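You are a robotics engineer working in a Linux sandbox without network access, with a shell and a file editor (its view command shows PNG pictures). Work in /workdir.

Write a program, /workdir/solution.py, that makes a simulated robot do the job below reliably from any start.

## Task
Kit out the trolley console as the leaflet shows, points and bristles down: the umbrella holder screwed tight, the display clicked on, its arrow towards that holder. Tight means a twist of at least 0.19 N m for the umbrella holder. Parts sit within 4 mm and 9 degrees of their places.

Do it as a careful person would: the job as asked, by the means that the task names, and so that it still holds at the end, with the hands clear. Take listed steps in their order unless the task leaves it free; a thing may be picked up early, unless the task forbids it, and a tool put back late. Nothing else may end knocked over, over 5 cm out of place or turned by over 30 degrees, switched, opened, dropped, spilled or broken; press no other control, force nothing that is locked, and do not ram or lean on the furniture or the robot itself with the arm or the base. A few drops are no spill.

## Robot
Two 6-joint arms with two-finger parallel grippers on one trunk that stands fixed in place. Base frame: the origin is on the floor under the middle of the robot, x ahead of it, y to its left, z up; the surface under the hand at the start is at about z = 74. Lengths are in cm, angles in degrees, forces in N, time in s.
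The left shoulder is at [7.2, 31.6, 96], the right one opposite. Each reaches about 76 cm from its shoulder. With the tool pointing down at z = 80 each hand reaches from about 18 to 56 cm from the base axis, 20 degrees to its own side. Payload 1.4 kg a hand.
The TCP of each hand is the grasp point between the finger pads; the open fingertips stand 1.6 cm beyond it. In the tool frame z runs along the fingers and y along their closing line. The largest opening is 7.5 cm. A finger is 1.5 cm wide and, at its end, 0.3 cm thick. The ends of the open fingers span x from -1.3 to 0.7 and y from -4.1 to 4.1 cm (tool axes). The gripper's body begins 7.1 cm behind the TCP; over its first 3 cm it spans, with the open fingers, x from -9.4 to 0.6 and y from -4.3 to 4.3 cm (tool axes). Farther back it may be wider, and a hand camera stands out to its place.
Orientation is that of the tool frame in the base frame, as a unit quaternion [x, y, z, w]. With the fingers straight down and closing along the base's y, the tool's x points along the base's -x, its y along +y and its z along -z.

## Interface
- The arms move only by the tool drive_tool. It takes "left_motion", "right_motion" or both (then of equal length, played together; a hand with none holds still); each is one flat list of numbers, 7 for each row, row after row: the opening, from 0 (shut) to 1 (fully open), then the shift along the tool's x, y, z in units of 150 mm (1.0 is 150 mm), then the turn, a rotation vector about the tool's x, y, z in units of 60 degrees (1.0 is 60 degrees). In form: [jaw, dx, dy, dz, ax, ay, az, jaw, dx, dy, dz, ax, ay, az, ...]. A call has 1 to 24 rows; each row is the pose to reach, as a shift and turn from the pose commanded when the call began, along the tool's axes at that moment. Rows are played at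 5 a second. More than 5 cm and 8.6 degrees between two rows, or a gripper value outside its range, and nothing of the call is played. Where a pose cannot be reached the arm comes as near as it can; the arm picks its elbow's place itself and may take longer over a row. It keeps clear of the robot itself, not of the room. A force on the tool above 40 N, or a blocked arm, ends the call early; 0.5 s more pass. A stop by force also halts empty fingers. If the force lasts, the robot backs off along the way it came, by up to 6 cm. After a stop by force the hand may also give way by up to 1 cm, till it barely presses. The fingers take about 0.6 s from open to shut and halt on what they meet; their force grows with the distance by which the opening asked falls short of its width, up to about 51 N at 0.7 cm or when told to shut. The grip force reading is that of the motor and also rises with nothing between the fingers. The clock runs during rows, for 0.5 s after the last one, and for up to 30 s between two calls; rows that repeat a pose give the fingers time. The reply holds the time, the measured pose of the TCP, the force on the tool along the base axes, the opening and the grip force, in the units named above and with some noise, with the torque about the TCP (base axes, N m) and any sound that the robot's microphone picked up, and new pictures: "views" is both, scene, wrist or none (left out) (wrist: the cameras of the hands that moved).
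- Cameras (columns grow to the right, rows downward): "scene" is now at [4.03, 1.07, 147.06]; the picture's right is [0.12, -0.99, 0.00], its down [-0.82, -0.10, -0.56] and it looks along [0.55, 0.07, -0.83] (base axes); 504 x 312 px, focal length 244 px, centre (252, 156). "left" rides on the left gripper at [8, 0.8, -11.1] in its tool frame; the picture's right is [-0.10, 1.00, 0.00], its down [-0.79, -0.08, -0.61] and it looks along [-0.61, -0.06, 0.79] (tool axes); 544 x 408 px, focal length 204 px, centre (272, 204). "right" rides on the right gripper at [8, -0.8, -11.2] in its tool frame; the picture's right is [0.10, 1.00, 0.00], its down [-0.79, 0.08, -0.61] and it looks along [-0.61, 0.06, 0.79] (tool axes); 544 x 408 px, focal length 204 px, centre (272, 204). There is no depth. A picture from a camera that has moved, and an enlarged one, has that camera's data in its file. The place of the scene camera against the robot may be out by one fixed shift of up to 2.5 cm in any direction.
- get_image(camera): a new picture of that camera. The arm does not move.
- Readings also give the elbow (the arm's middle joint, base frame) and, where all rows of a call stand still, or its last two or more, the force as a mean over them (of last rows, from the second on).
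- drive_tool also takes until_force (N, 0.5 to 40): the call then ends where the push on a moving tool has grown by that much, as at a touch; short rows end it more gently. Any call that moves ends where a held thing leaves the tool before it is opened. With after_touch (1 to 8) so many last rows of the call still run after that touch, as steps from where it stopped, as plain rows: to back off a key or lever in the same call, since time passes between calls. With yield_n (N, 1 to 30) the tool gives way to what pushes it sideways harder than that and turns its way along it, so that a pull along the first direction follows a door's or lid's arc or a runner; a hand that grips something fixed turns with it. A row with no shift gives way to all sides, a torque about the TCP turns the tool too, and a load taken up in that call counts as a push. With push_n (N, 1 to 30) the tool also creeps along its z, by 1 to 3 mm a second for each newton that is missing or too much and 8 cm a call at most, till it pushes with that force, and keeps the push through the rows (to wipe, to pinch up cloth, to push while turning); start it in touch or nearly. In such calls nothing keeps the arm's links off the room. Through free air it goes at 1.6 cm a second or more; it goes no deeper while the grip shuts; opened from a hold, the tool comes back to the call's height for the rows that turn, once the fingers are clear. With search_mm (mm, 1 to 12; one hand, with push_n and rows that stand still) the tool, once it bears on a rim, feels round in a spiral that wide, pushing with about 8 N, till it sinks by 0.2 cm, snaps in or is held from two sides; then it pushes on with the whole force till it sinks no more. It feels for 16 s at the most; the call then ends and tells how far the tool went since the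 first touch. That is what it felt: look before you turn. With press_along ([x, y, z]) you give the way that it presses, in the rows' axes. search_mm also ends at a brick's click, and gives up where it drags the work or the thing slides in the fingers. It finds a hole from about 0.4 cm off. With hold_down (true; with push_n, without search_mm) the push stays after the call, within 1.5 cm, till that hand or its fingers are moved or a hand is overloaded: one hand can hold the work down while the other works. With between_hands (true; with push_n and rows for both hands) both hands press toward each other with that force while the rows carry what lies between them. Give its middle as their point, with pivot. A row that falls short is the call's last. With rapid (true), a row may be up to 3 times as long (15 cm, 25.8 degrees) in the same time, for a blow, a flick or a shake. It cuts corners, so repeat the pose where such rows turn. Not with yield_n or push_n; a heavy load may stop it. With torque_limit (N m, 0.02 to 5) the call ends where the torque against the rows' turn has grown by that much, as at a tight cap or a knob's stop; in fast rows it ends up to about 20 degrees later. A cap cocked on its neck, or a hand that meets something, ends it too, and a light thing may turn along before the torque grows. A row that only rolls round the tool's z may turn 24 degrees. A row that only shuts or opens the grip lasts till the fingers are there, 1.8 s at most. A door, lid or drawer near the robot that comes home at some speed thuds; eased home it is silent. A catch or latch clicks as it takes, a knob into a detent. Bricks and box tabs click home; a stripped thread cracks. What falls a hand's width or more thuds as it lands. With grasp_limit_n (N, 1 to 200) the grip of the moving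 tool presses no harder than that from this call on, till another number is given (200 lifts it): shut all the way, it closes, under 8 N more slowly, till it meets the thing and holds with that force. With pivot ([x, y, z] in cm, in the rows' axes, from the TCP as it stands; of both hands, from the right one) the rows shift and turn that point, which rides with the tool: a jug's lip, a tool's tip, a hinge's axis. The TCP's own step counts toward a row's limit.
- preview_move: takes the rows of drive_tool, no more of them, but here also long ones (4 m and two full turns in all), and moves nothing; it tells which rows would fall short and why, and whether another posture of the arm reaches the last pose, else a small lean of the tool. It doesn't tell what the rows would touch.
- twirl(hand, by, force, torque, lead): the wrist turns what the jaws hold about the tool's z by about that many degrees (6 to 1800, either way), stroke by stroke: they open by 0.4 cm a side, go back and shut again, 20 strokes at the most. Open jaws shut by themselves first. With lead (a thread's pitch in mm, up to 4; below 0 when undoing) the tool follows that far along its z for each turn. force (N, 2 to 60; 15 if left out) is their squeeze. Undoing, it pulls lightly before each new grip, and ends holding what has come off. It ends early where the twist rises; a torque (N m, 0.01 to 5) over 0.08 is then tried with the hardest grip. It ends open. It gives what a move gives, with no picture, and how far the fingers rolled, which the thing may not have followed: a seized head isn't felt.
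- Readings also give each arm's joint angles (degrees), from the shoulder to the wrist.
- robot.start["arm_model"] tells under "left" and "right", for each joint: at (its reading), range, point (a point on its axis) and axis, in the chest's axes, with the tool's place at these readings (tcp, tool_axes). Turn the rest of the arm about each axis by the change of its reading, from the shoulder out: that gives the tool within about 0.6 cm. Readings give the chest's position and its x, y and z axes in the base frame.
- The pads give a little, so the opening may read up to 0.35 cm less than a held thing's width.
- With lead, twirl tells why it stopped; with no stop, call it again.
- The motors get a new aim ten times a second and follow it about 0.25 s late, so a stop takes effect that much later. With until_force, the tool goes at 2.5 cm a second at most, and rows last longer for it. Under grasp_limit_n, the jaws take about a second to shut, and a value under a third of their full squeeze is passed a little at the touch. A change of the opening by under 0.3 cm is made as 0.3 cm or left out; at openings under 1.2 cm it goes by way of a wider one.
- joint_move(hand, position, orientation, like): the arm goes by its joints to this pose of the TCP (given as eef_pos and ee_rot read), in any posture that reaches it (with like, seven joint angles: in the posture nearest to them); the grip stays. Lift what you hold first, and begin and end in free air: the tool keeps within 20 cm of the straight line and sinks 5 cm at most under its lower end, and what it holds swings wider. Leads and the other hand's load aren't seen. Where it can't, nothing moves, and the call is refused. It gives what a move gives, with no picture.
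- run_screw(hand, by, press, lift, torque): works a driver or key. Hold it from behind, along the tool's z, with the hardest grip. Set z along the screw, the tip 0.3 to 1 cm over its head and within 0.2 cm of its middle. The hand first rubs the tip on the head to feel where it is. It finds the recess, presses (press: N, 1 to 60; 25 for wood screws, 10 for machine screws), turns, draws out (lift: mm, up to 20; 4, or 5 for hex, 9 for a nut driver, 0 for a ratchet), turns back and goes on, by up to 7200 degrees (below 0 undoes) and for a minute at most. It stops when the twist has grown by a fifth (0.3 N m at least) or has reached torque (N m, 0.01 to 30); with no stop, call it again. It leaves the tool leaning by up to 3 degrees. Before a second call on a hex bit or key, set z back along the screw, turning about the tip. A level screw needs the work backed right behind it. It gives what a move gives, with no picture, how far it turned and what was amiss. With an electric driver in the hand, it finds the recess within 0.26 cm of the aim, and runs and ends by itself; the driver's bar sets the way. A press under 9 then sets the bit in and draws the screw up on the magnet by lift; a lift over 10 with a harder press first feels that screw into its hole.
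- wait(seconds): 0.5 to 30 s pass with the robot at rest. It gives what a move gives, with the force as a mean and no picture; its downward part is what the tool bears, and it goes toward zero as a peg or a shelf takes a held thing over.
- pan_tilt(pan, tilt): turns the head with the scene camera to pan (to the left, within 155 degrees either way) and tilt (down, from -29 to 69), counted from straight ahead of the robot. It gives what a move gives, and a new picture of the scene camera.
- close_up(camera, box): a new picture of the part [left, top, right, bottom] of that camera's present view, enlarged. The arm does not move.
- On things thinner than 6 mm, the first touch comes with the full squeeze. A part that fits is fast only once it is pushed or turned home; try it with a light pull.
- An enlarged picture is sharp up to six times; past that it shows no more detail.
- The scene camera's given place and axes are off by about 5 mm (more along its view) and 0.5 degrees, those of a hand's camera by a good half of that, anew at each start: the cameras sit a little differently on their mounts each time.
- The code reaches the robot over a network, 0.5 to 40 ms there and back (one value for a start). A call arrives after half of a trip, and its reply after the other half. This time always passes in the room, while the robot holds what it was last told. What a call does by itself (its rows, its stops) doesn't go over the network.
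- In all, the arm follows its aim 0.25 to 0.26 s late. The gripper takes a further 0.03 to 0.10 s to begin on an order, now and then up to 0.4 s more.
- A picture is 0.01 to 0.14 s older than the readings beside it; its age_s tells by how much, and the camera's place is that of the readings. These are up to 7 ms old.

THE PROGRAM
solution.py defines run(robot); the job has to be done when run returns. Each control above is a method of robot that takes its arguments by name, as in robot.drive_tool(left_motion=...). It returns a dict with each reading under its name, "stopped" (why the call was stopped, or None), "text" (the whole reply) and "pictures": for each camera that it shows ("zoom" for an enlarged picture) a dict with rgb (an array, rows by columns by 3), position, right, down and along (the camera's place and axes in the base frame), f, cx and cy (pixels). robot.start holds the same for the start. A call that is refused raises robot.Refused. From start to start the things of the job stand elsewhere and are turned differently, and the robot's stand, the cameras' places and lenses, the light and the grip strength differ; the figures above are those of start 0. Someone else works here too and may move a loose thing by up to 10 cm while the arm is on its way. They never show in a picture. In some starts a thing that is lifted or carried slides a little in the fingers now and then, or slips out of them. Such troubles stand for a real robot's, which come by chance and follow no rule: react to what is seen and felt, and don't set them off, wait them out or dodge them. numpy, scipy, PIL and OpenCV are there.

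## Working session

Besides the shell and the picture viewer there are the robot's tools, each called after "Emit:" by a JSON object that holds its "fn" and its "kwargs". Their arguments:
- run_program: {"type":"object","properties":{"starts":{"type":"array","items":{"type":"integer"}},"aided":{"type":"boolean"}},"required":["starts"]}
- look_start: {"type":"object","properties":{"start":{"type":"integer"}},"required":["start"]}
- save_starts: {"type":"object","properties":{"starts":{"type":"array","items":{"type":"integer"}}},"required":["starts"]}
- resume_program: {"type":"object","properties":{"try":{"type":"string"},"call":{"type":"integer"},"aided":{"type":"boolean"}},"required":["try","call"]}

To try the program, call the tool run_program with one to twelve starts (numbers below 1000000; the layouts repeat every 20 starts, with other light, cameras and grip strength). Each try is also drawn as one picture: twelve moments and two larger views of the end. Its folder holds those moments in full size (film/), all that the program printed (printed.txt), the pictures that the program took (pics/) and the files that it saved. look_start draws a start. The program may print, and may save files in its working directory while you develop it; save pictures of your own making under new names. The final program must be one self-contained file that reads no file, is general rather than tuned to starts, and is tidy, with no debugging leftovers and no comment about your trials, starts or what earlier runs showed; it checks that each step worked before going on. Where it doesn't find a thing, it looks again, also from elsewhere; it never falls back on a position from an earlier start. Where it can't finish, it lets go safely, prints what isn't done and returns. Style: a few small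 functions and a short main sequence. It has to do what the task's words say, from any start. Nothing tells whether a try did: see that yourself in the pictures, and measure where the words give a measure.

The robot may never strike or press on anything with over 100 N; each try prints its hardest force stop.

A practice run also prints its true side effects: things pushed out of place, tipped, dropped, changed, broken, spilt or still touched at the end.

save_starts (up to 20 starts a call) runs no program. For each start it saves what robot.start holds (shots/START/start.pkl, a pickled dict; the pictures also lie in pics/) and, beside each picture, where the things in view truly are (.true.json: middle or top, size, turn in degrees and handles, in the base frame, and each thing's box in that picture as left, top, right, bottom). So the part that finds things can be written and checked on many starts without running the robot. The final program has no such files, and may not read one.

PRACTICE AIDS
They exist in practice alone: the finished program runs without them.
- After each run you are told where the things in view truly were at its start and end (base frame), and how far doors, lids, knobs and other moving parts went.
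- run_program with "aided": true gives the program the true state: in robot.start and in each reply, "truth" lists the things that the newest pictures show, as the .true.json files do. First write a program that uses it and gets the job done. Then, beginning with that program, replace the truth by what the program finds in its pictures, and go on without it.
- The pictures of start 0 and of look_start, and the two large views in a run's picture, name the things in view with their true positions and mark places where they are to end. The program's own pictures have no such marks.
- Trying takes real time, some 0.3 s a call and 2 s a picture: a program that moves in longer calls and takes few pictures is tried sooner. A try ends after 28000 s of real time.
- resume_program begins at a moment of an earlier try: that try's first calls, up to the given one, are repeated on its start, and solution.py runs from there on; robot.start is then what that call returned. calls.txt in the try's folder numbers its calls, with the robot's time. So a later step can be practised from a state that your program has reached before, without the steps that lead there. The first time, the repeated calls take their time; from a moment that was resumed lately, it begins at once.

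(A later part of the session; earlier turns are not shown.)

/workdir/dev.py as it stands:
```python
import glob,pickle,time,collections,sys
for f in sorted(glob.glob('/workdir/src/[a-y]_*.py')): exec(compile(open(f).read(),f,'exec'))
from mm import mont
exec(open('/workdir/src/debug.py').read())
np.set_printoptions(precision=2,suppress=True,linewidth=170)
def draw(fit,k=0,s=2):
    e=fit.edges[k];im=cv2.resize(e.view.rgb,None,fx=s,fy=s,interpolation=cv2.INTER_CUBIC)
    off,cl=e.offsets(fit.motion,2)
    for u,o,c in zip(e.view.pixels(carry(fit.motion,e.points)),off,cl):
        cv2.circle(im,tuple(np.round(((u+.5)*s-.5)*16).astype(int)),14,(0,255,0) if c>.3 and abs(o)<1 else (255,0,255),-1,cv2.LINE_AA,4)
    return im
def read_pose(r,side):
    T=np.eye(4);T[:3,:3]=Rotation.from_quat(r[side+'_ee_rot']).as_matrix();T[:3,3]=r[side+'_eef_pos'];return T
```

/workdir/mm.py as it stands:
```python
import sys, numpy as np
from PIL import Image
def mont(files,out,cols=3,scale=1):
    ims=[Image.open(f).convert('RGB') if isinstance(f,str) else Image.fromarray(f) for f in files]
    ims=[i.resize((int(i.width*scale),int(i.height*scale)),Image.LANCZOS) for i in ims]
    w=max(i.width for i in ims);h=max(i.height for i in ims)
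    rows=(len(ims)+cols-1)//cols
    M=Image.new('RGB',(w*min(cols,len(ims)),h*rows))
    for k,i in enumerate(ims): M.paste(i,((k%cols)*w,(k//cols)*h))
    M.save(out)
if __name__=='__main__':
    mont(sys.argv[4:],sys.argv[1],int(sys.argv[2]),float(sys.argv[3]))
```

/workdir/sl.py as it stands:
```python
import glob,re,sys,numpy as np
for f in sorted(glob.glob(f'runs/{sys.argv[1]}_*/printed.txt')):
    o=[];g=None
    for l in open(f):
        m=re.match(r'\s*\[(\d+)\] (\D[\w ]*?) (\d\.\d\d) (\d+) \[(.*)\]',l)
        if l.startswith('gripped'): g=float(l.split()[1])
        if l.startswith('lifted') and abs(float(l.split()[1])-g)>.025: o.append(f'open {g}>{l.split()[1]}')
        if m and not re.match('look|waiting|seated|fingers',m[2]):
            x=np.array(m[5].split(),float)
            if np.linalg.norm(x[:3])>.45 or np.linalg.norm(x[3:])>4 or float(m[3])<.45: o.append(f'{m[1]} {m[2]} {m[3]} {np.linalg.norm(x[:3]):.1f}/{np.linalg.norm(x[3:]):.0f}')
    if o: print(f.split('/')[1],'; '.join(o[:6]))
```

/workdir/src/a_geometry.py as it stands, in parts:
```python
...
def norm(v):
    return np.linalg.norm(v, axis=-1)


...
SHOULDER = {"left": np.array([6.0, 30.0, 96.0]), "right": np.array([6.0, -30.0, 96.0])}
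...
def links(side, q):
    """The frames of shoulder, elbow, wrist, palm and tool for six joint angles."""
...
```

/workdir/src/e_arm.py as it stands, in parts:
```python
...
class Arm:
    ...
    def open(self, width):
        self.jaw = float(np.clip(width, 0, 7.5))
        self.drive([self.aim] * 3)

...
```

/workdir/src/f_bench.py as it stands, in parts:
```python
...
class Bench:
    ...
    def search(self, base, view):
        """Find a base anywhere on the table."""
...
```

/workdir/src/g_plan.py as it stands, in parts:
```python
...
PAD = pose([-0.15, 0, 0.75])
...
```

Emit:
{"fn": "run_program", "kwargs": {"starts": [40,41,43,44,45,46,47,50,51,52,54,59]}}

```text
start 40: the program ran to its end; ended at 1600 s after 1325 calls; force stops 0; side effects: none; picture: runs/025_start40/film.png
truly, at the start (base frame, cm): trolley console middle [54.5, 10.0, 76.4], turned -90.0 degrees; match ball middle [55.8, 34.0, 78.0], turned -166.0 degrees; match ball middle [52.8, 46.1, 78.0], turned -116.0 degrees; match ball middle [54.3, 40.0, 78.0], turned -66.0 degrees; long tee middle [36.4, 42.4, 77.9], turned -76.0 degrees; long tee middle [38.5, 33.9, 77.9], turned -76.0 degrees; long tee middle [39.5, 29.6, 77.9], turned -76.0 degrees; long tee middle [41.8, 39.2, 77.9], turned -76.0 degrees; short tee middle [37.4, 38.2, 77.1], turned -76.0 degrees; short tee middle [40.8, 43.5, 77.1], turned -76.0 degrees; score pencil middle [42.8, 35.0, 78.9], turned -76.0 degrees; marker pen middle [43.9, 30.7, 79.2], turned -76.0 degrees; marker chip middle [48.7, 34.1, 76.4], turned -76.0 degrees; marker chip middle [46.6, 42.9, 76.4], turned -76.0 degrees; pitch fork middle [39.9, -20.0, 78.2], turned -62.0 degrees; groove cleaner middle [42.2, -24.5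, 78.9], turned -62.0 degrees
truly, at the end (base frame, cm): trolley console middle [39.8, 3.9, 76.4], turned -91.0 degrees; match ball middle [34.7, 14.2, 78.1], turned -136.0 degrees; match ball middle [40.0, 14.1, 78.1], turned -101.0 degrees; match ball middle [45.4, 14.0, 78.1], turned -21.0 degrees; long tee middle [33.3, 6.8, 78.3], turned 28.0 degrees; long tee middle [33.2, 3.9, 78.3], turned 26.0 degrees; long tee middle [33.2, 1.1, 78.3], turned 26.0 degrees; long tee middle [33.2, 9.5, 78.3], turned 27.0 degrees; short tee middle [33.0, -4.4, 77.5], turned -76.0 degrees; short tee middle [33.1, -1.6, 77.5], turned -121.0 degrees; score pencil middle [41.0, 9.4, 79.3], turned 29.0 degrees; marker pen middle [44.9, 9.3, 79.6], turned -76.0 degrees; marker chip middle [36.9, 7.9, 78.0], turned -91.0 degrees; marker chip middle [36.7, 1.9, 78.0], turned -91.0 degrees; pitch fork middle [33.5, -7.2, 78.6], turned 87.0 degrees; groove cleaner middle [36.8, -3.2, 79.4], turned -130.0 degrees

start 41: the program ran to its end; ended at 1355 s after 1116 calls; force stops 0; side effects: none; picture: runs/025_start41/film.png
truly, at the start (base frame, cm): trolley console middle [59.0, 1.9, 76.4], turned -156.0 degrees; match ball middle [61.3, 26.7, 78.0], turned 177.0 degrees; match ball middle [61.6, 32.9, 78.0], turned -83.0 degrees; long tee middle [45.1, 40.2, 77.9], turned -93.0 degrees; long tee middle [44.7, 31.4, 77.9], turned -93.0 degrees; long tee middle [44.5, 27.0, 77.9], turned -93.0 degrees; short tee middle [44.9, 35.8, 77.1], turned -93.0 degrees; short tee middle [49.6, 40.0, 77.1], turned -93.0 degrees; score pencil middle [49.2, 31.3, 78.9], turned -93.0 degrees; marker pen middle [49.0, 26.8, 79.2], turned -93.0 degrees; marker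 chip middle [54.6, 28.7, 76.4], turned -93.0 degrees; pitch fork middle [45.6, -22.3, 78.2], turned -88.0 degrees; groove cleaner middle [45.7, -27.3, 78.9], turned -88.0 degrees; laser finder middle [57.2, -23.1, 81.5], turned -88.0 degrees; score card middle [64.6, -30.6, 79.9], turned -88.0 degrees; distance display middle [46.9, -33.3, 77.2], turned -88.0 degrees
truly, at the end (base frame, cm): trolley console middle [42.9, -2.3, 76.4], turned -94.0 degrees; match ball middle [38.3, 8.3, 78.1], turned 176.0 degrees; match ball middle [43.7, 7.8, 78.1], turned -134.0 degrees; match ball middle [48.9, 7.6, 78.1], turned 174.0 degrees; long tee middle [36.5, 0.9, 78.3], turned -35.0 degrees; long tee middle [36.3, -1.8, 78.3], turned -34.0 degrees; long tee middle [36.0, -4.6, 78.3], turned 161.0 degrees; long tee middle [36.7, 3.7, 78.3], turned -34.0 degrees; short tee middle [35.7, -10.3, 77.5], turned -169.0 degrees; short tee middle [35.9, -7.5, 77.5], turned -80.0 degrees; score pencil middle [44.5, 3.1, 79.3], turned -35.0 degrees; marker pen middle [48.2, 2.8, 79.6], turned -139.0 degrees; marker chip middle [40.2, 1.9, 78.0], turned -94.0 degrees; marker chip middle [39.8, -4.1, 78.0], turned -94.0 degrees; pitch fork middle [36.1, -13.0, 78.6], turned 84.0 degrees; groove cleaner middle [39.5, -9.2, 79.4], turned 14.0 degrees

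start 43: the program ran to its end; ended at 2187 s after 2365 calls; force stops 1, the hardest at 40 N; side effects: none; picture: runs/025_start43/film.png
truly, at the start (base frame, cm): trolley console middle [64.1, -7.3, 76.4], turned -162.0 degrees; match ball middle [61.0, 12.2, 78.0], turned 172.0 degrees; match ball middle [62.7, 24.5, 78.0], turned -138.0 degrees; match ball middle [61.9, 18.3, 78.0], turned -88.0 degrees; long tee middle [46.1, 27.1, 77.9], turned -98.0 degrees; long tee middle [44.9, 18.4, 77.9], turned -98.0 degrees; long tee middle [44.3, 14.0, 77.9], turned -98.0 degrees; long tee middle [49.9, 22.1, 77.9], turned -98.0 degrees; short tee middle [45.5, 22.7, 77.1], turned -98.0 degrees; short tee middle [50.5, 26.5, 77.1], turned -98.0 degrees; score pencil middle [49.3, 17.9, 78.9], turned -98.0 degrees; marker pen middle [48.8, 13.4, 79.2], turned -98.0 degrees; marker chip middle [54.5, 14.8, 76.4], turned -98.0 degrees; marker chip middle [55.7, 23.7, 76.4], turned -98.0 degrees; pitch fork middle [47.4, -31.9, 78.2], turned -81.0 degrees; groove cleaner middle [48.1, -36.9, 78.9], turned -81.0 degrees
truly, at the end (base frame, cm): trolley console middle [50.1, 0.9, 77.7], turned -138.0 degrees; match ball middle [54.1, 11.4, 80.4], turned 163.0 degrees; match ball middle [57.7, 7.4, 80.1], turned -139.0 degrees; match ball middle [61.3, 3.4, 79.7], turned 155.0 degrees; long tee middle [46.2, 27.0, 77.9], turned -97.0 degrees; long tee middle [44.8, 18.3, 77.9], turned -98.0 degrees; long tee middle [44.3, 14.0, 77.9], turned -98.0 degrees; long tee middle [50.0, 22.1, 77.9], turned -98.0 degrees; short tee middle [47.7, 21.8, 76.8], turned 118.0 degrees; short tee middle [50.6, 26.4, 77.1], turned -96.0 degrees; score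 pencil middle [55.1, 3.3, 80.8], turned -78.0 degrees; marker pen middle [57.5, 0.4, 80.9], turned -93.0 degrees; marker chip middle [50.9, 5.4, 79.7], turned -139.0 degrees; marker chip middle [46.5, 1.4, 79.3], turned -140.0 degrees; pitch fork middle [37.8, -2.4, 79.5], turned 42.0 degrees; groove cleaner middle [42.9, -2.0, 80.3], turned -66.0 degrees

start 44: the program ran to its end; ended at 1283 s after 1058 calls; force stops 0; side effects: none; picture: runs/025_start44/film.png
truly, at the start (base frame, cm): trolley console middle [60.4, -5.0, 76.4], turned -166.0 degrees; match ball middle [64.7, 14.8, 78.0], turned -178.0 degrees; match ball middle [64.3, 27.2, 78.0], turned -128.0 degrees; match ball middle [64.5, 21.0, 78.0], turned -78.0 degrees; long tee middle [47.5, 27.0, 77.9], turned -88.0 degrees; long tee middle [47.8, 18.2, 77.9], turned -88.0 degrees; long tee middle [48.0, 13.8, 77.9], turned -88.0 degrees; long tee middle [52.1, 22.8, 77.9], turned -88.0 degrees; short tee middle [47.6, 22.6, 77.1], turned -88.0 degrees; short tee middle [52.0, 27.2, 77.1], turned -88.0 degrees; score pencil middle [52.2, 18.5, 78.9], turned -88.0 degrees; marker pen middle [52.5, 14.0, 79.2], turned -88.0 degrees; marker chip middle [57.9, 16.4, 76.4], turned -88.0 degrees; marker chip middle [57.5, 25.4, 76.4], turned -88.0 degrees; pitch fork middle [38.3, -25.4, 78.2], turned -89.0 degrees; groove cleaner middle [38.3, -30.4, 78.9], turned -89.0 degrees
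truly, at the end (base frame, cm): trolley console middle [43.2, -3.9, 76.4], turned -93.0 degrees; match ball middle [38.4, 6.6, 78.1], turned 177.0 degrees; match ball middle [43.8, 6.1, 78.1], turned -118.0 degrees; match ball middle [49.3, 5.9, 78.1], turned -172.0 degrees; long tee middle [36.7, -0.9, 78.3], turned -18.0 degrees; long tee middle [36.6, -3.6, 78.3], turned -18.0 degrees; long tee middle [36.4, -6.4, 78.3], turned -165.0 degrees; long tee middle [36.8, 1.9, 78.3], turned -18.0 degrees; short tee middle [36.1, -12.1, 77.5], turned -78.0 degrees; short tee middle [36.3, -9.2, 77.5], turned -108.0 degrees; score pencil middle [44.6, 1.6, 79.3], turned -78.0 degrees; marker pen middle [48.5, 1.3, 79.6], turned -124.0 degrees; marker chip middle [40.4, 0.2, 78.0], turned -93.0 degrees; marker chip middle [40.0, -5.8, 78.0], turned -93.0 degrees; pitch fork middle [36.5, -14.7, 78.6], turned 85.0 degrees; groove cleaner middle [39.9, -11.0, 79.4], turned 51.0 degrees

start 45: the program ran to its end; ended at 1613 s after 1291 calls; force stops 0; side effects: none; picture: runs/025_start45/film.png
truly, at the start (base frame, cm): trolley console middle [52.0, -3.8, 76.4], turned -5.0 degrees; match ball middle [62.9, 12.9, 78.0], turned 173.0 degrees; match ball middle [64.3, 25.2, 78.0], turned -137.0 degrees; match ball middle [63.6, 19.1, 78.0], turned -87.0 degrees; long tee middle [47.7, 27.6, 77.9], turned -97.0 degrees; long tee middle [46.7, 18.9, 77.9], turned -97.0 degrees; long tee middle [46.1, 14.5, 77.9], turned -97.0 degrees; long tee middle [51.6, 22.7, 77.9], turned -97.0 degrees; short tee middle [47.2, 23.2, 77.1], turned -97.0 degrees; short tee middle [52.2, 27.1, 77.1], turned -97.0 degrees; score pencil middle [51.1, 18.4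, 78.9], turned -97.0 degrees; marker pen middle [50.6, 14.0, 79.2], turned -97.0 degrees; marker chip middle [56.3, 15.5, 76.4], turned -97.0 degrees; marker chip middle [57.4, 24.4, 76.4], turned -97.0 degrees; pitch fork middle [38.5, -21.8, 78.2], turned -103.0 degrees; groove cleaner middle [37.3, -26.6, 78.9], turned -103.0 degrees
truly, at the end (base frame, cm): trolley console middle [43.8, -3.7, 76.4], turned -101.0 degrees; match ball middle [40.5, 7.3, 78.1], turned 169.0 degrees; match ball middle [45.9, 6.4, 78.1], turned -130.0 degrees; match ball middle [51.1, 5.4, 78.1], turned 179.0 degrees; long tee middle [37.8, 0.3, 78.3], turned -41.0 degrees; long tee middle [37.3, -2.4, 78.3], turned -41.0 degrees; long tee middle [36.8, -5.2, 78.3], turned -41.0 degrees; long tee middle [38.3, 3.1, 78.3], turned -41.0 degrees; short tee middle [35.8, -10.8, 77.5], turned -86.0 degrees; short tee middle [36.3, -8.0, 77.5], turned -87.0 degrees; score pencil middle [45.9, 1.5, 79.3], turned 169.0 degrees; marker pen middle [49.8, 0.8, 79.6], turned -146.0 degrees; marker chip middle [41.6, 0.5, 78.0], turned 78.0 degrees; marker chip middle [40.5, -5.4, 78.0], turned 79.0 degrees; pitch fork middle [35.8, -13.5, 78.6], turned -102.0 degrees; groove cleaner middle [39.7, -10.2, 79.4], turned -131.0 degrees

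start 46: the program ran to its end; ended at 1568 s after 1284 calls; force stops 0; side effects: none; picture: runs/025_start46/film.png
truly, at the start (base frame, cm): trolley console middle [64.2, -3.8, 76.4], turned 95.0 degrees; match ball middle [53.9, 19.6, 78.0], turned 147.0 degrees; match ball middle [60.6, 30.0, 78.0], turned -163.0 degrees; match ball middle [57.2, 24.8, 78.0], turned -113.0 degrees; long tee middle [46.7, 39.5, 77.9], turned -123.0 degrees; long tee middle [42.0, 32.1, 77.9], turned -123.0 degrees; long tee middle [39.6, 28.4, 77.9], turned -123.0 degrees; long tee middle [48.1, 33.3, 77.9], turned -123.0 degrees; short tee middle [44.4, 35.8, 77.1], turned -123.0 degrees; short tee middle [50.5, 37.0, 77.1], turned -123.0 degrees; score pencil middle [45.7, 29.8, 78.9], turned -123.0 degrees; marker pen middle [43.3, 25.9, 79.2], turned -123.0 degrees; marker chip middle [49.1, 24.8, 76.4], turned -123.0 degrees; marker chip middle [54.0, 32.3, 76.4], turned -123.0 degrees; pitch fork middle [56.2, -24.5, 78.2], turned -108.0 degrees; groove cleaner middle [54.6, -29.2, 78.9], turned -108.0 degrees
truly, at the end (base frame, cm): trolley console middle [43.7, -2.4, 76.4], turned -93.0 degrees; match ball middle [38.9, 8.0, 78.1], turned -153.0 degrees; match ball middle [44.1, 7.7, 78.1], turned -132.0 degrees; match ball middle [49.6, 7.4, 78.1], turned 97.0 degrees; long tee middle [37.3, 0.6, 78.3], turned 26.0 degrees; long tee middle [37.1, -2.2, 78.3], turned -124.0 degrees; long tee middle [37.0, -5.0, 78.3], turned -124.0 degrees; long tee middle [37.4, 3.3, 78.3], turned 25.0 degrees; short tee middle [36.7, -10.5, 77.5], turned 132.0 degrees; short tee middle [36.9, -7.8, 77.5], turned -123.0 degrees; score pencil middle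 [45.2, 3.0, 79.3], turned -138.0 degrees; marker pen middle [49.0, 2.8, 79.6], turned -93.0 degrees; marker chip middle [41.0, 1.4, 78.0], turned 87.0 degrees; marker chip middle [40.7, -4.6, 78.0], turned 87.0 degrees; pitch fork middle [37.3, -13.3, 78.6], turned -93.0 degrees; groove cleaner middle [40.6, -9.5, 79.4], turned 23.0 degrees

start 47: the program ran to its end; ended at 1336 s after 1064 calls; force stops 0; side effects: none; picture: runs/025_start47/film.png
truly, at the start (base frame, cm): trolley console middle [60.7, -6.4, 76.4], turned 104.0 degrees; match ball middle [56.9, 17.0, 78.0], turned 180.0 degrees; match ball middle [57.0, 29.4, 78.0], turned -130.0 degrees; match ball middle [57.0, 23.2, 78.0], turned -80.0 degrees; long tee middle [40.2, 29.8, 77.9], turned -90.0 degrees; long tee middle [40.2, 21.0, 77.9], turned -90.0 degrees; long tee middle [40.1, 16.6, 77.9], turned -90.0 degrees; long tee middle [44.7, 25.4, 77.9], turned -90.0 degrees; short tee middle [40.2, 25.4, 77.1], turned -90.0 degrees; score pencil middle [44.6, 21.1, 78.9], turned -90.0 degrees; marker pen middle [44.6, 16.6, 79.2], turned -90.0 degrees; marker chip middle [50.2, 18.8, 76.4], turned -90.0 degrees; marker chip middle [50.2, 27.8, 76.4], turned -90.0 degrees; pitch fork middle [54.0, -29.7, 78.2], turned -115.0 degrees; groove cleaner middle [51.8, -34.2, 78.9], turned -115.0 degrees; laser finder middle [63.9, -35.7, 81.5], turned -115.0 degrees
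truly, at the end (base frame, cm): trolley console middle [44.2, -2.9, 76.4], turned -95.0 degrees; match ball middle [39.7, 7.7, 78.1], turned -140.0 degrees; match ball middle [45.0, 7.2, 78.1], turned -105.0 degrees; match ball middle [50.6, 6.8, 78.1], turned -45.0 degrees; long tee middle [37.8, 0.4, 78.3], turned 0.0 degrees; long tee middle [37.7, -2.5, 78.3], turned 19.0 degrees; long tee middle [37.4, -5.3, 78.3], turned -147.0 degrees; long tee middle [38.2, 3.1, 78.3], turned 21.0 degrees; short tee middle [37.0, -10.9, 77.5], turned -80.0 degrees; short tee middle [37.1, -8.1, 77.5], turned -125.0 degrees; score pencil middle [45.9, 2.5, 79.3], turned 25.0 degrees; marker pen middle [49.7, 2.1, 79.6], turned -80.0 degrees; marker chip middle [41.6, 1.2, 78.0], turned -95.0 degrees; marker chip middle [41.1, -4.7, 78.0], turned -95.0 degrees; pitch fork middle [37.2, -13.6, 78.6], turned -96.0 degrees; groove cleaner middle [40.8, -9.9, 79.4], turned -77.0 degrees

start 50: the program ran to its end; ended at 1359 s after 1078 calls; force stops 0; side effects: none; picture: runs/025_start50/film.png
truly, at the start (base frame, cm): trolley console middle [58.0, -0.3, 76.4], turned 158.0 degrees; match ball middle [63.8, 26.2, 78.0], turned -160.0 degrees; match ball middle [59.7, 37.9, 78.0], turned -110.0 degrees; match ball middle [61.7, 32.0, 78.0], turned -60.0 degrees; long tee middle [43.7, 32.6, 77.9], turned -70.0 degrees; long tee middle [46.7, 24.3, 77.9], turned -70.0 degrees; long tee middle [48.1, 20.2, 77.9], turned -70.0 degrees; long tee middle [49.4, 30.0, 77.9], turned -70.0 degrees; short tee middle [45.2, 28.5, 77.1], turned -70.0 degrees; short tee middle [47.9, 34.1, 77.1], turned -70.0 degrees; score pencil middle [50.8, 25.9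, 78.9], turned -70.0 degrees; marker pen middle [52.4, 21.7, 79.2], turned -70.0 degrees; marker chip middle [56.8, 25.6, 76.4], turned -70.0 degrees; marker chip middle [53.8, 34.0, 76.4], turned -70.0 degrees; pitch fork middle [51.4, -28.2, 78.2], turned -80.0 degrees; groove cleaner middle [52.2, -33.1, 78.9], turned -80.0 degrees
truly, at the end (base frame, cm): trolley console middle [43.5, -4.0, 76.4], turned -95.0 degrees; match ball middle [39.0, 6.5, 78.1], turned -169.0 degrees; match ball middle [44.4, 6.1, 78.1], turned -135.0 degrees; match ball middle [49.7, 5.8, 78.1], turned -116.0 degrees; long tee middle [37.2, -0.8, 78.3], turned -50.0 degrees; long tee middle [37.0, -3.6, 78.3], turned 160.0 degrees; long tee middle [36.8, -6.3, 78.3], turned 160.0 degrees; long tee middle [37.3, 1.9, 78.3], turned -50.0 degrees; short tee middle [36.3, -12.0, 77.5], turned -80.0 degrees; short tee middle [36.5, -9.2, 77.5], turned -109.0 degrees; score pencil middle [45.2, 1.2, 79.2], turned 160.0 degrees; marker pen middle [49.0, 1.1, 79.6], turned -154.0 degrees; marker chip middle [40.8, 0.1, 78.0], turned -95.0 degrees; marker chip middle [40.5, -5.9, 78.0], turned -94.0 degrees; pitch fork middle [36.7, -14.7, 78.6], turned 84.0 degrees; groove cleaner middle [40.2, -11.0, 79.4], turned 46.0 degrees

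start 51: the program ran to its end; ended at 1499 s after 1182 calls; force stops 0; side effects: none; picture: runs/025_start51/film.png
truly, at the start (base frame, cm): trolley console middle [54.4, 10.5, 76.4], turned 52.0 degrees; match ball middle [60.9, 34.0, 78.0], turned -175.0 degrees; match ball middle [59.7, 46.4, 78.0], turned -125.0 degrees; match ball middle [60.3, 40.2, 78.0], turned -75.0 degrees; long tee middle [43.0, 45.2, 77.9], turned -85.0 degrees; long tee middle [43.8, 36.5, 77.9], turned -85.0 degrees; long tee middle [44.2, 32.1, 77.9], turned -85.0 degrees; long tee middle [47.8, 41.3, 77.9], turned -85.0 degrees; short tee middle [43.4, 40.8, 77.1], turned -85.0 degrees; short tee middle [47.4, 45.6, 77.1], turned -85.0 degrees; score pencil middle [48.2, 37.0, 78.9], turned -85.0 degrees; marker pen middle [48.7, 32.5, 79.2], turned -85.0 degrees; marker chip middle [53.9, 35.2, 76.4], turned -85.0 degrees; marker chip middle [53.1, 44.1, 76.4], turned -85.0 degrees; pitch fork middle [54.9, -16.2, 78.2], turned -86.0 degrees; groove cleaner middle [55.2, -21.2, 78.9], turned -86.0 degrees
truly, at the end (base frame, cm): trolley console middle [41.8, -2.1, 76.4], turned -97.0 degrees; match ball middle [37.7, 8.7, 78.1], turned -127.0 degrees; match ball middle [42.9, 8.1, 78.1], turned -161.0 degrees; match ball middle [48.4, 7.4, 78.1], turned 139.0 degrees; long tee middle [35.6, 1.4, 78.3], turned -127.0 degrees; long tee middle [35.2, -1.5, 78.3], turned -97.0 degrees; long tee middle [34.9, -4.2, 78.3], turned -97.0 degrees; long tee middle [35.8, 4.2, 78.3], turned 53.0 degrees; short tee middle [34.2, -9.7, 77.5], turned -82.0 degrees; short tee middle [34.5, -7.0, 77.5], turned -127.0 degrees; score pencil middle [43.6,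 3.3, 79.2], turned 53.0 degrees; marker pen middle [47.4, 2.7, 79.6], turned -53.0 degrees; marker chip middle [39.4, 2.1, 78.0], turned -97.0 degrees; marker chip middle [38.6, -3.8, 78.0], turned -97.0 degrees; pitch fork middle [34.4, -12.5, 78.6], turned -97.0 degrees; groove cleaner middle [38.1, -9.0, 79.4], turned 45.0 degrees

start 52: the program ran to its end; ended at 1104 s after 905 calls; force stops 1, the hardest at 40 N; side effects: none; picture: runs/025_start52/film.png
truly, at the start (base frame, cm): trolley console middle [52.1, -15.9, 76.4], turned -150.0 degrees; match ball middle [63.8, 15.6, 78.0], turned -152.0 degrees; match ball middle [57.9, 26.5, 78.0], turned -102.0 degrees; match ball middle [60.8, 21.1, 78.0], turned -52.0 degrees; long tee middle [42.9, 18.9, 77.9], turned -62.0 degrees; long tee middle [47.1, 11.1, 77.9], turned -62.0 degrees; long tee middle [49.2, 7.3, 77.9], turned -62.0 degrees; long tee middle [49.0, 17.2, 77.9], turned -62.0 degrees; short tee middle [45.0, 15.0, 77.1], turned -62.0 degrees; short tee middle [46.9, 21.0, 77.1], turned -62.0 degrees; score pencil middle [51.0, 13.3, 78.9], turned -62.0 degrees; marker pen middle [53.2, 9.4, 79.2], turned -62.0 degrees; marker chip middle [57.0, 13.9, 76.4], turned -62.0 degrees; marker chip middle [52.7, 21.9, 76.4], turned -62.0 degrees; pitch fork middle [49.3, -37.9, 78.2], turned -86.0 degrees; groove cleaner middle [49.6, -42.9, 78.9], turned -86.0 degrees
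truly, at the end (base frame, cm): trolley console middle [42.8, -10.6, 76.4], turned -98.0 degrees; match ball middle [39.1, 0.3, 78.1], turned -173.0 degrees; match ball middle [44.4, -0.5, 78.1], turned -155.0 degrees; match ball middle [49.8, -1.2, 78.1], turned -42.0 degrees; long tee middle [36.8, -6.9, 78.3], turned -23.0 degrees; long tee middle [36.3, -9.7, 78.3], turned -172.0 degrees; long tee middle [35.8, -12.4, 78.3], turned -170.0 degrees; long tee middle [37.0, -4.2, 78.3], turned -23.0 degrees; short tee middle [35.2, -18.3, 79.3], turned 173.0 degrees; short tee middle [35.5, -15.3, 77.5], turned -98.0 degrees; score pencil middle [44.9, -5.2, 79.2], turned -174.0 degrees; marker pen middle [48.5, -5.8, 79.6], turned -143.0 degrees; marker chip middle [40.4, -6.2, 78.0], turned -99.0 degrees; marker chip middle [39.5, -12.2, 78.0], turned -99.0 degrees; pitch fork middle [35.4, -20.7, 78.6], turned -98.0 degrees; groove cleaner middle [39.0, -17.3, 79.4], turned -78.0 degrees

start 54: the program ran to its end; ended at 1301 s after 1069 calls; force stops 0; side effects: none; picture: runs/025_start54/film.png
truly, at the start (base frame, cm): trolley console middle [49.6, -18.5, 76.4], turned -169.0 degrees; match ball middle [56.7, 4.8, 78.0], turned 154.0 degrees; match ball middle [62.1, 15.9, 78.0], turned -156.0 degrees; match ball middle [59.4, 10.4, 78.0], turned -106.0 degrees; long tee middle [47.1, 23.6, 77.9], turned -116.0 degrees; long tee middle [43.3, 15.6, 77.9], turned -116.0 degrees; long tee middle [41.4, 11.7, 77.9], turned -116.0 degrees; long tee middle [49.3, 17.7, 77.9], turned -116.0 degrees; short tee middle [45.2, 19.6, 77.1], turned -116.0 degrees; short tee middle [51.2, 21.6, 77.1], turned -116.0 degrees; score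 pencil middle [47.3, 13.8, 78.9], turned -116.0 degrees; marker pen middle [45.5, 9.7, 79.2], turned -116.0 degrees; marker chip middle [51.4, 9.3, 76.4], turned -116.0 degrees; marker chip middle [55.2, 17.4, 76.4], turned -116.0 degrees; pitch fork middle [36.3, -38.0, 78.2], turned -94.0 degrees; groove cleaner middle [35.9, -42.9, 78.9], turned -94.0 degrees
truly, at the end (base frame, cm): trolley console middle [39.2, -9.1, 76.4], turned -100.0 degrees; match ball middle [35.7, 2.0, 78.1], turned -176.0 degrees; match ball middle [40.9, 1.0, 78.1], turned -140.0 degrees; match ball middle [46.2, -0.1, 78.1], turned 111.0 degrees; long tee middle [33.2, -5.3, 78.3], turned -56.0 degrees; long tee middle [32.7, -8.0, 78.3], turned -115.0 degrees; long tee middle [32.3, -10.7, 78.3], turned 154.0 degrees; long tee middle [33.7, -2.5, 78.3], turned -55.0 degrees; short tee middle [31.2, -16.3, 77.5], turned -85.0 degrees; short tee middle [31.7, -13.5, 77.5], turned -115.0 degrees; score pencil middle [41.4, -3.8, 79.3], turned -116.0 degrees; marker pen middle [45.0, -4.6, 79.6], turned -160.0 degrees; marker chip middle [36.9, -4.7, 78.0], turned -101.0 degrees; marker chip middle [35.8, -10.8, 78.0], turned 80.0 degrees; pitch fork middle [31.3, -19.0, 78.6], turned 78.0 degrees; groove cleaner middle [35.1, -15.7, 79.4], turned -130.0 degrees

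start 59: the program ran to its end; ended at 1353 s after 1120 calls; force stops 0; side effects: none; picture: runs/025_start59/film.png
truly, at the start (base frame, cm): trolley console middle [57.4, -6.3, 76.4], turned -168.0 degrees; match ball middle [59.6, 17.7, 78.0], turned 167.0 degrees; match ball middle [62.5, 29.7, 78.0], turned -143.0 degrees; match ball middle [61.1, 23.7, 78.0], turned -93.0 degrees; long tee middle [46.2, 34.0, 77.9], turned -103.0 degrees; long tee middle [44.2, 25.5, 77.9], turned -103.0 degrees; long tee middle [43.2, 21.2, 77.9], turned -103.0 degrees; long tee middle [49.6, 28.7, 77.9], turned -103.0 degrees; short tee middle [45.2, 29.7, 77.1], turned -103.0 degrees; short tee middle [50.6, 33.0, 77.1], turned -103.0 degrees; score pencil middle [48.5, 24.5, 78.9], turned -103.0 degrees; marker pen middle [47.6, 20.1, 79.2], turned -103.0 degrees; marker chip middle [53.4, 21.0, 76.4], turned -103.0 degrees; marker chip middle [55.5, 29.7, 76.4], turned -103.0 degrees; pitch fork middle [49.0, -26.1, 78.2], turned -96.0 degrees; groove cleaner middle [48.4, -31.1, 78.9], turned -96.0 degrees
truly, at the end (base frame, cm): trolley console middle [42.7, -2.7, 76.4], turned -96.0 degrees; match ball middle [38.6, 7.9, 78.1], turned 174.0 degrees; match ball middle [43.8, 7.4, 78.1], turned -106.0 degrees; match ball middle [49.3, 6.8, 78.1], turned 140.0 degrees; long tee middle [36.4, 0.7, 78.3], turned -16.0 degrees; long tee middle [36.2, -2.1, 78.3], turned -11.0 degrees; long tee middle [35.9, -4.9, 78.3], turned -158.0 degrees; long tee middle [36.7, 3.5, 78.3], turned -7.0 degrees; short tee middle [35.3, -10.4, 77.5], turned -171.0 degrees; short tee middle [35.6, -7.7, 77.5], turned -126.0 degrees; score pencil middle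 [44.4, 2.7, 79.2], turned -7.0 degrees; marker pen middle [48.3, 2.2, 79.6], turned -111.0 degrees; marker chip middle [40.2, 1.5, 78.0], turned -96.0 degrees; marker chip middle [39.5, -4.5, 78.0], turned -96.0 degrees; pitch fork middle [35.5, -13.2, 78.6], turned 84.0 degrees; groove cleaner middle [39.1, -9.6, 79.4], turned -139.0 degrees
```

```bash
cd /workdir; N=7 W=100 ./sm 025; python3 sl.py 025
```

```text
## 025_start40 pecks 1 1 1 1 1 2 1 1 1 1 1 1 1 1 1 1 1 1 1 1snap 4slid real 2196
## 025_start41 pecks 1 1 1 1 1 2 1 1 1 1 1 1 1 1 1 1 1 1 1 1snap 2slid real 1912
## 025_start43 pecks 1 1 1 1 1 1 1 1 1 1 1 1 1 3 0 0 0 0 0 0 0 0 0 0 0 1snap 8slid real 3309
short tee 1 [212] TEXT 665 stopped in row 1 (left hand): the force on the tool passed its limit at 40 N (the readin
short tee 1 [213] Trouble: things are not where they were
short tee 1 [213] Trouble: the console is not to be seen
short tee 1 [213] Trouble: the console is not to be seen
short tee 1 [213] Trouble: the console is not to be seen
short tee 1 [214] TEXT 704 stopped in row 8 (left hand): the force on the tool changed by as much as was asked; the
short tee 1 [214] Trouble: the console is not to be seen
## 025_start44 pecks 1 1 1 1 1 3 1 1 1 1 1 1 1 1 1 1 1 1 1 1snap 0slid real 1717
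## 025_start45 pecks 2 1 1 1 1 1 1 1 1 1 1 1 1 1 1 1 1 1 1 1snap 3slid real 2207
umbrella holde [31] Trouble: row 1 steps farther than a row can; nothing moved
## 025_start46 pecks 2 1 1 1 1 3 1 1 1 1 1 1 1 15 1 1 1 1 1 1snap 5slid real 2104
short tee 1 [234] Trouble: the short tee 1 does not go in
## 025_start47 pecks 1 1 1 1 1 1 1 1 1 1 1 1 1 1 1 1 1 1 1 1snap 2slid real 1821
## 025_start50 pecks 1 1 1 1 1 1 1 1 1 1 1 1 1 1 1 1 1 1 1 1snap 4slid real 1810
## 025_start51 pecks 1 1 1 1 1 2 1 1 1 1 1 1 1 1 1 1 1 1 1 1snap 3slid real 2126
## 025_start52 pecks 1 1 1 1 1 6 1 1 1 2 1 1 1 2 1 1 1 1 1 1snap 8slid real 1524
short tee 1 [211] TEXT 698 stopped in row 1 (left hand): the force on the tool passed its limit at 40 N (the readin
short tee 1 [212] Trouble: things are not where they were
## 025_start54 pecks 1 1 1 1 1 3 1 1 1 1 1 1 1 1 1 1 1 1 1 1snap 0slid real 1832
## 025_start59 pecks 1 1 1 1 1 1 1 1 1 1 1 1 1 1 1 1 1 1 1 1snap 3slid real 1858
025_start43 180 groove cleaner 0.77 0.5/5; 215 confirm short tee 1 0.05 0.0/0; 216 confirm short tee 1 0.17 0.0/0; 219 confirm short tee 1 0.41 0.1/1; 220 confirm short tee 1 0.39 0.0/1; 221 confirm short tee 1 0.38 0.1/1
025_start46 203 short tee 1 0.87 0.2/7; 237 short tee 1 0.87 0.2/6
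025_start47 open 0.96>0.99
025_start50 130 score pencil 0.94 0.5/10; 133 score pencil 0.66 0.4/8; 269 confirm score pencil 0.40 0.0/0
025_start51 284 confirm pitch fork 0.40 0.0/0
025_start52 281 confirm score card 0.40 0.1/2; 289 confirm short tee 1 0.43 0.0/0
025_start59 276 confirm pitch fork 0.43 0.1/0
```

```bash
cd /workdir && N=42 X='route|reach|refind|look' W=110 ./pt 52 "short tee 1" 025; echo;  N=48 X='route|reach|refind|look|waiting|gripped|lifted' W=110 ./pt 43 "short tee 1" 025 | grep -v "console is not"| head -36
```

```text
===== short tee 1 call 649 clock 851.20
short tee 1 heading 90 lean 30.00 merit 122.62
 [201] waiting short tee 1 .94 29 [-. . -. .02 -.01 -.]
gripped .98 59.20
 [204] short tee 1 .84 56 [-.04 -. -.02 -.31 -.09 .17]
lifted .98 [-.6 1.5 -1.5] [-.02 -.03 -.14]
hover 27.66 [-57.04 60.84 55.18 34.91 11.51 23.92]
 [207] short tee 1 .78 87 [.02 -.03 -.02 .21 .55 -.07]
 [209] short tee 1 .77 80 [.01 -.01 -.01 -.05 .29 .07]
 peck 0 [. .]
 step [.06 -.01 .05 -.24 -. -.2] .10 [-5.8 6.6 -.3]
 step [.05 .03 -.11 -.08 -.02 -.21] .24 [-.5 -1.2 1.]
 step [.03 .02 -.33 -.15 .07 -.18] .32 [-3.7 6.4 .6]
 step [-.05 .04 -.5 -.04 .11 -.08] .45 [4.7 -6.6 5.]
 step [.01 .17 -.7 .18 . -.11] .55 [.7 -1. 8.2]
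 step [-.03 .69 -.89 1.49 .26 -.09] 1.04 [-1.6 2.7 8.]
 step [-.18 1.45 -1.13 3.1 .4 -.42] 1.48 [-1.1 .6 9.3]
 step [-.2 1.8 -1.42 3.72 .43 -.48] 1.88 [-1.8 4.3 13.7]
 step [-.15 1.87 -1.62 4.01 .1 -.64] 2.37 [-5. 9.2 21.3]
 SLID .45 .67 [.28 -.08 .16 1.22 2.56 -.37]
 [211] short tee 1 .67 73 [.28 -.08 .16 1.22 2.56 -.37]
 peck 1 [. .]
 step [.41 -.94 -.8 -2.01 -.98 -.29] -.74 [1.3 -3.4 -4.7]
 step [.49 -.96 -1.16 -2.01 -.98 -.29] -.40 [1.1 -3.1 .7]
 step [.39 -.68 -1.34 -1.31 -.88 -.33] .12 [-.6 .9 3.8]
 step [.37 -.01 -1.53 .07 -.71 -.35] .62 [.8 -.7 8.2]
 step [.41 .33 -1.84 .82 -.67 -.5] 1.00 [-1.3 2.7 11.1]
 step [.48 .38 -2.04 1.05 -.91 -.64] 1.49 [-7.5 11.9 20.2]
 step [.53 .41 -2.08 1.11 -1. -.67] 1.75 [-4.6 8.7 22.5]
 step [.64 .47 -2.15 1.16 -1.19 -.89] 1.98 [-3.8 7.2 24.7]
 step [.75 .49 -2.29 1.32 -1.34 -1.02] 2.14 [-5.1 10.1 28.6]
 step [.87 .41 -2.6 1.11 -1.65 -1.03] 2.14 [-4.5 12.5 29.2]
 step [.88 .36 -2.81 1.11 -1.65 -1.03] 2.23 [-5.4 11.2 30.2]
 step [.91 .38 -2.89 1.25 -1.96 -1.2] 2.45 [-7.3 15.4 31.7]
 TEXT 698 stopped in row 1 (left hand): the force on the tool passed its limit at 40 N (the readings are from 
 step [1.01 .72 -2.02 2.23 -2.39 -1.3] .00 [-3.9 9. 12.5]
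Trouble: things are not where they were

===== short tee 1 call 610 clock 782.00
short tee 1 heading 90 lean 30.00 merit 122.70
 [203] short tee 1 .79 63 [-. -.04 -.01 -.28 -.03 .15]
hover 27.59 [-46.73 59.23 58.46 39.71 15.59 30.08]
 [206] short tee 1 .68 92 [-.01 -.01 . -.18 .04 .12]
 [208] short tee 1 .74 95 [-.02 -.01 .02 -.21 .01 .14]
 peck 0 [-. .]
 step [.02 -.07 .07 .21 -.09 -.18] .12 [-.1 -.3 .9]
 step [.03 -.06 -.24 .28 -.17 -.21] .11 [.4 -.5 4.6]
 [210] short tee 1 .81 96 [-.02 -.02 -.01 -.26 .06 .17]
 peck 1 [-. .]
 step [-. -.05 .01 -.08 .09 -.34] .06 [.9 -1.6 1.2]
 step [-.02 -.01 -.19 .09 .23 -.3] .15 [1.7 -.8 .7]
 step [.04 .01 -.28 .18 .12 -.24] .37 [3.7 -3.9 5.5]
 step [.1 .06 -.43 .25 .03 -.26] .52 [-3.4 3.7 5.7]
 step [.07 .3 -.55 .83 -.1 -.29] .69 [-4. 5. 7.8]
 step [.03 .64 -.58 1.49 .05 -.49] .95 [-2.8 2.8 7.5]
 step [-.08 .95 -.67 2.15 -.05 -.34] 1.15 [-3.7 3.3 8.9]
 step [-.25 1.71 -.92 3.63 .41 -.43] 1.58 [-3.6 1.9 11.3]
 step [-.2 1.83 -1.24 3.72 .3 -.37] 1.96 [-5.4 5.9 16.2]
 step [-.05 1.9 -1.51 4.27 -.1 -.64] 2.38 [-1.5 3.5 22.1]
 SLID .35 .45 [.09 .03 -.12 -.65 1.54 .2]
 [212] short tee 1 .45 92 [.09 .03 -.12 -.65 1.54 .2]
 peck 2 [.01 .05]
 step [.16 -.83 -.68 -1.74 -.29 .37] -.62 [5.6 -5.7 -3.4]
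 step [.18 -.53 -.86 -1.08 -.31 .21] -.10 [4. -4. 3.5]
 step [.21 -.21 -1.01 -.18 -.32 .22] .44 [1.6 -.4 6.1]
 step [.26 .06 -1.2 .49 -.47 -.05] .95 [-.7 . 11.2]
 step [.52 .46 -1.49 1.51 -1.05 -.46] 1.35 [-1.8 4.8 14.6]
 step [.59 .49 -1.67 1.67 -1.24 -.43] 1.87 [-2. 7.1 23.8]
 step [.59 .53 -1.73 1.74 -1.33 -.45] 2.11 [-4.1 8.9 27.5]
 step [.64 .49 -1.91 1.83 -1.44 -.39] 2.23 [-3.9 9.9 28.8]
 step [.75 .41 -2.27 1.53 -1.82 -.43] 2.17 [-3.5 10. 28.7]
 step [.78 .39 -2.34 1.94 -2.08 -.5] 2.39 [-3.9 11.4 31.9]
 TEXT 665 stopped in row 1 (left hand): the force on the tool passed its limit at 40 N (the readings are from 
 step [.78 .7 -1.43 2.79 -2.5 -.78] .00 [-3.9 6.6 10.5]
```

```bash
cd /workdir && cat > t31.py <<'E'
from dev import *
import re
rows=[]
for f in sorted(sum([glob.glob(f'runs/{r}_*/printed.txt') for r in sys.argv[2].split(',')],[])):
    for sec in open(f).read().split('===== ')[1:]:
        if not re.match(sys.argv[1],sec): continue
        m=re.search(r'hover \S+ \[(.*?)\]',sec)
        if not m: continue
        q=np.array(m[1].split(),float);T=links('left',q)[-1]@PAD;p=T[:3,3]-SHOULDER['left']
        lever=p@[-np.sin(np.radians(q[0])),np.cos(np.radians(q[0])),0]
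        pk=sec.split(' peck ')[1:]
        S=[np.array([re.sub(r'[\[\]]',' ',l).split()[1:] for l in k.split('\n') if l.startswith(' step')],float) for k in pk]
        if not S: continue
        s=next((s for s in S if s[:,2].min()<-.8),S[-1])
        rows.append((abs(lever),f"{f.split('/')[1][-2:]} {sec[:11]} lever {lever:.1f} pecks {len(pk)} drift {norm(s[:,:2]).max():.1f} F@"+' '.join(f'{np.interp(d,-s[:,2],s[:,9]):.0f}' for d in (.2,.5,1,1.5,2,2.5))))
print(*[r[1] for r in sorted(rows)],sep='\n')
E
python3 t31.py 'short tee 1' 021,023,025
```

```text
54 short tee 1 lever 0.0 pecks 1 drift 0.1 F@1 7 12 13 13 12
40 short tee 1 lever -0.0 pecks 1 drift 0.3 F@3 8 14 15 15 15
38 short tee 1 lever -0.1 pecks 1 drift 0.2 F@1 6 11 13 14 14
44 short tee 1 lever 0.1 pecks 1 drift 0.2 F@0 7 10 12 11 11
29 short tee 1 lever -0.1 pecks 1 drift 0.2 F@2 7 11 11 11 12
45 short tee 1 lever 0.2 pecks 1 drift 0.2 F@1 7 12 12 12 12
22 short tee 1 lever 0.2 pecks 1 drift 0.5 F@3 8 8 9 9 9
33 short tee 1 lever 0.2 pecks 1 drift 0.2 F@3 8 11 11 12 12
47 short tee 1 lever -0.5 pecks 1 drift 0.3 F@2 8 12 14 14 14
50 short tee 1 lever 0.7 pecks 1 drift 0.2 F@1 4 8 8 8 9
41 short tee 1 lever 0.9 pecks 1 drift 0.3 F@-0 7 13 12 13 14
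51 short tee 1 lever 0.9 pecks 1 drift 0.1 F@-0 3 10 11 11 11
28 short tee 1 lever 1.0 pecks 1 drift 0.3 F@1 6 8 10 9 9
36 short tee 1 lever 1.1 pecks 1 drift 0.3 F@0 6 8 11 18 19
59 short tee 1 lever 1.2 pecks 1 drift 0.3 F@2 6 12 13 13 13
23 short tee 1 lever -1.4 pecks 1 drift 0.2 F@0 5 8 8 9 8
46 short tee 1 lever 1.5 pecks 15 drift 0.5 F@0 5 8 8 9 13
27 short tee 1 lever 1.7 pecks 1 drift 0.2 F@1 6 9 10 11 11
52 short tee 1 lever -1.8 pecks 2 drift 1.9 F@1 5 9 17 21 21
35 short tee 1 lever -1.9 pecks 1 drift 0.3 F@0 5 8 10 9 9
43 short tee 1 lever -2.6 pecks 3 drift 1.9 F@1 7 13 22 22 22
```

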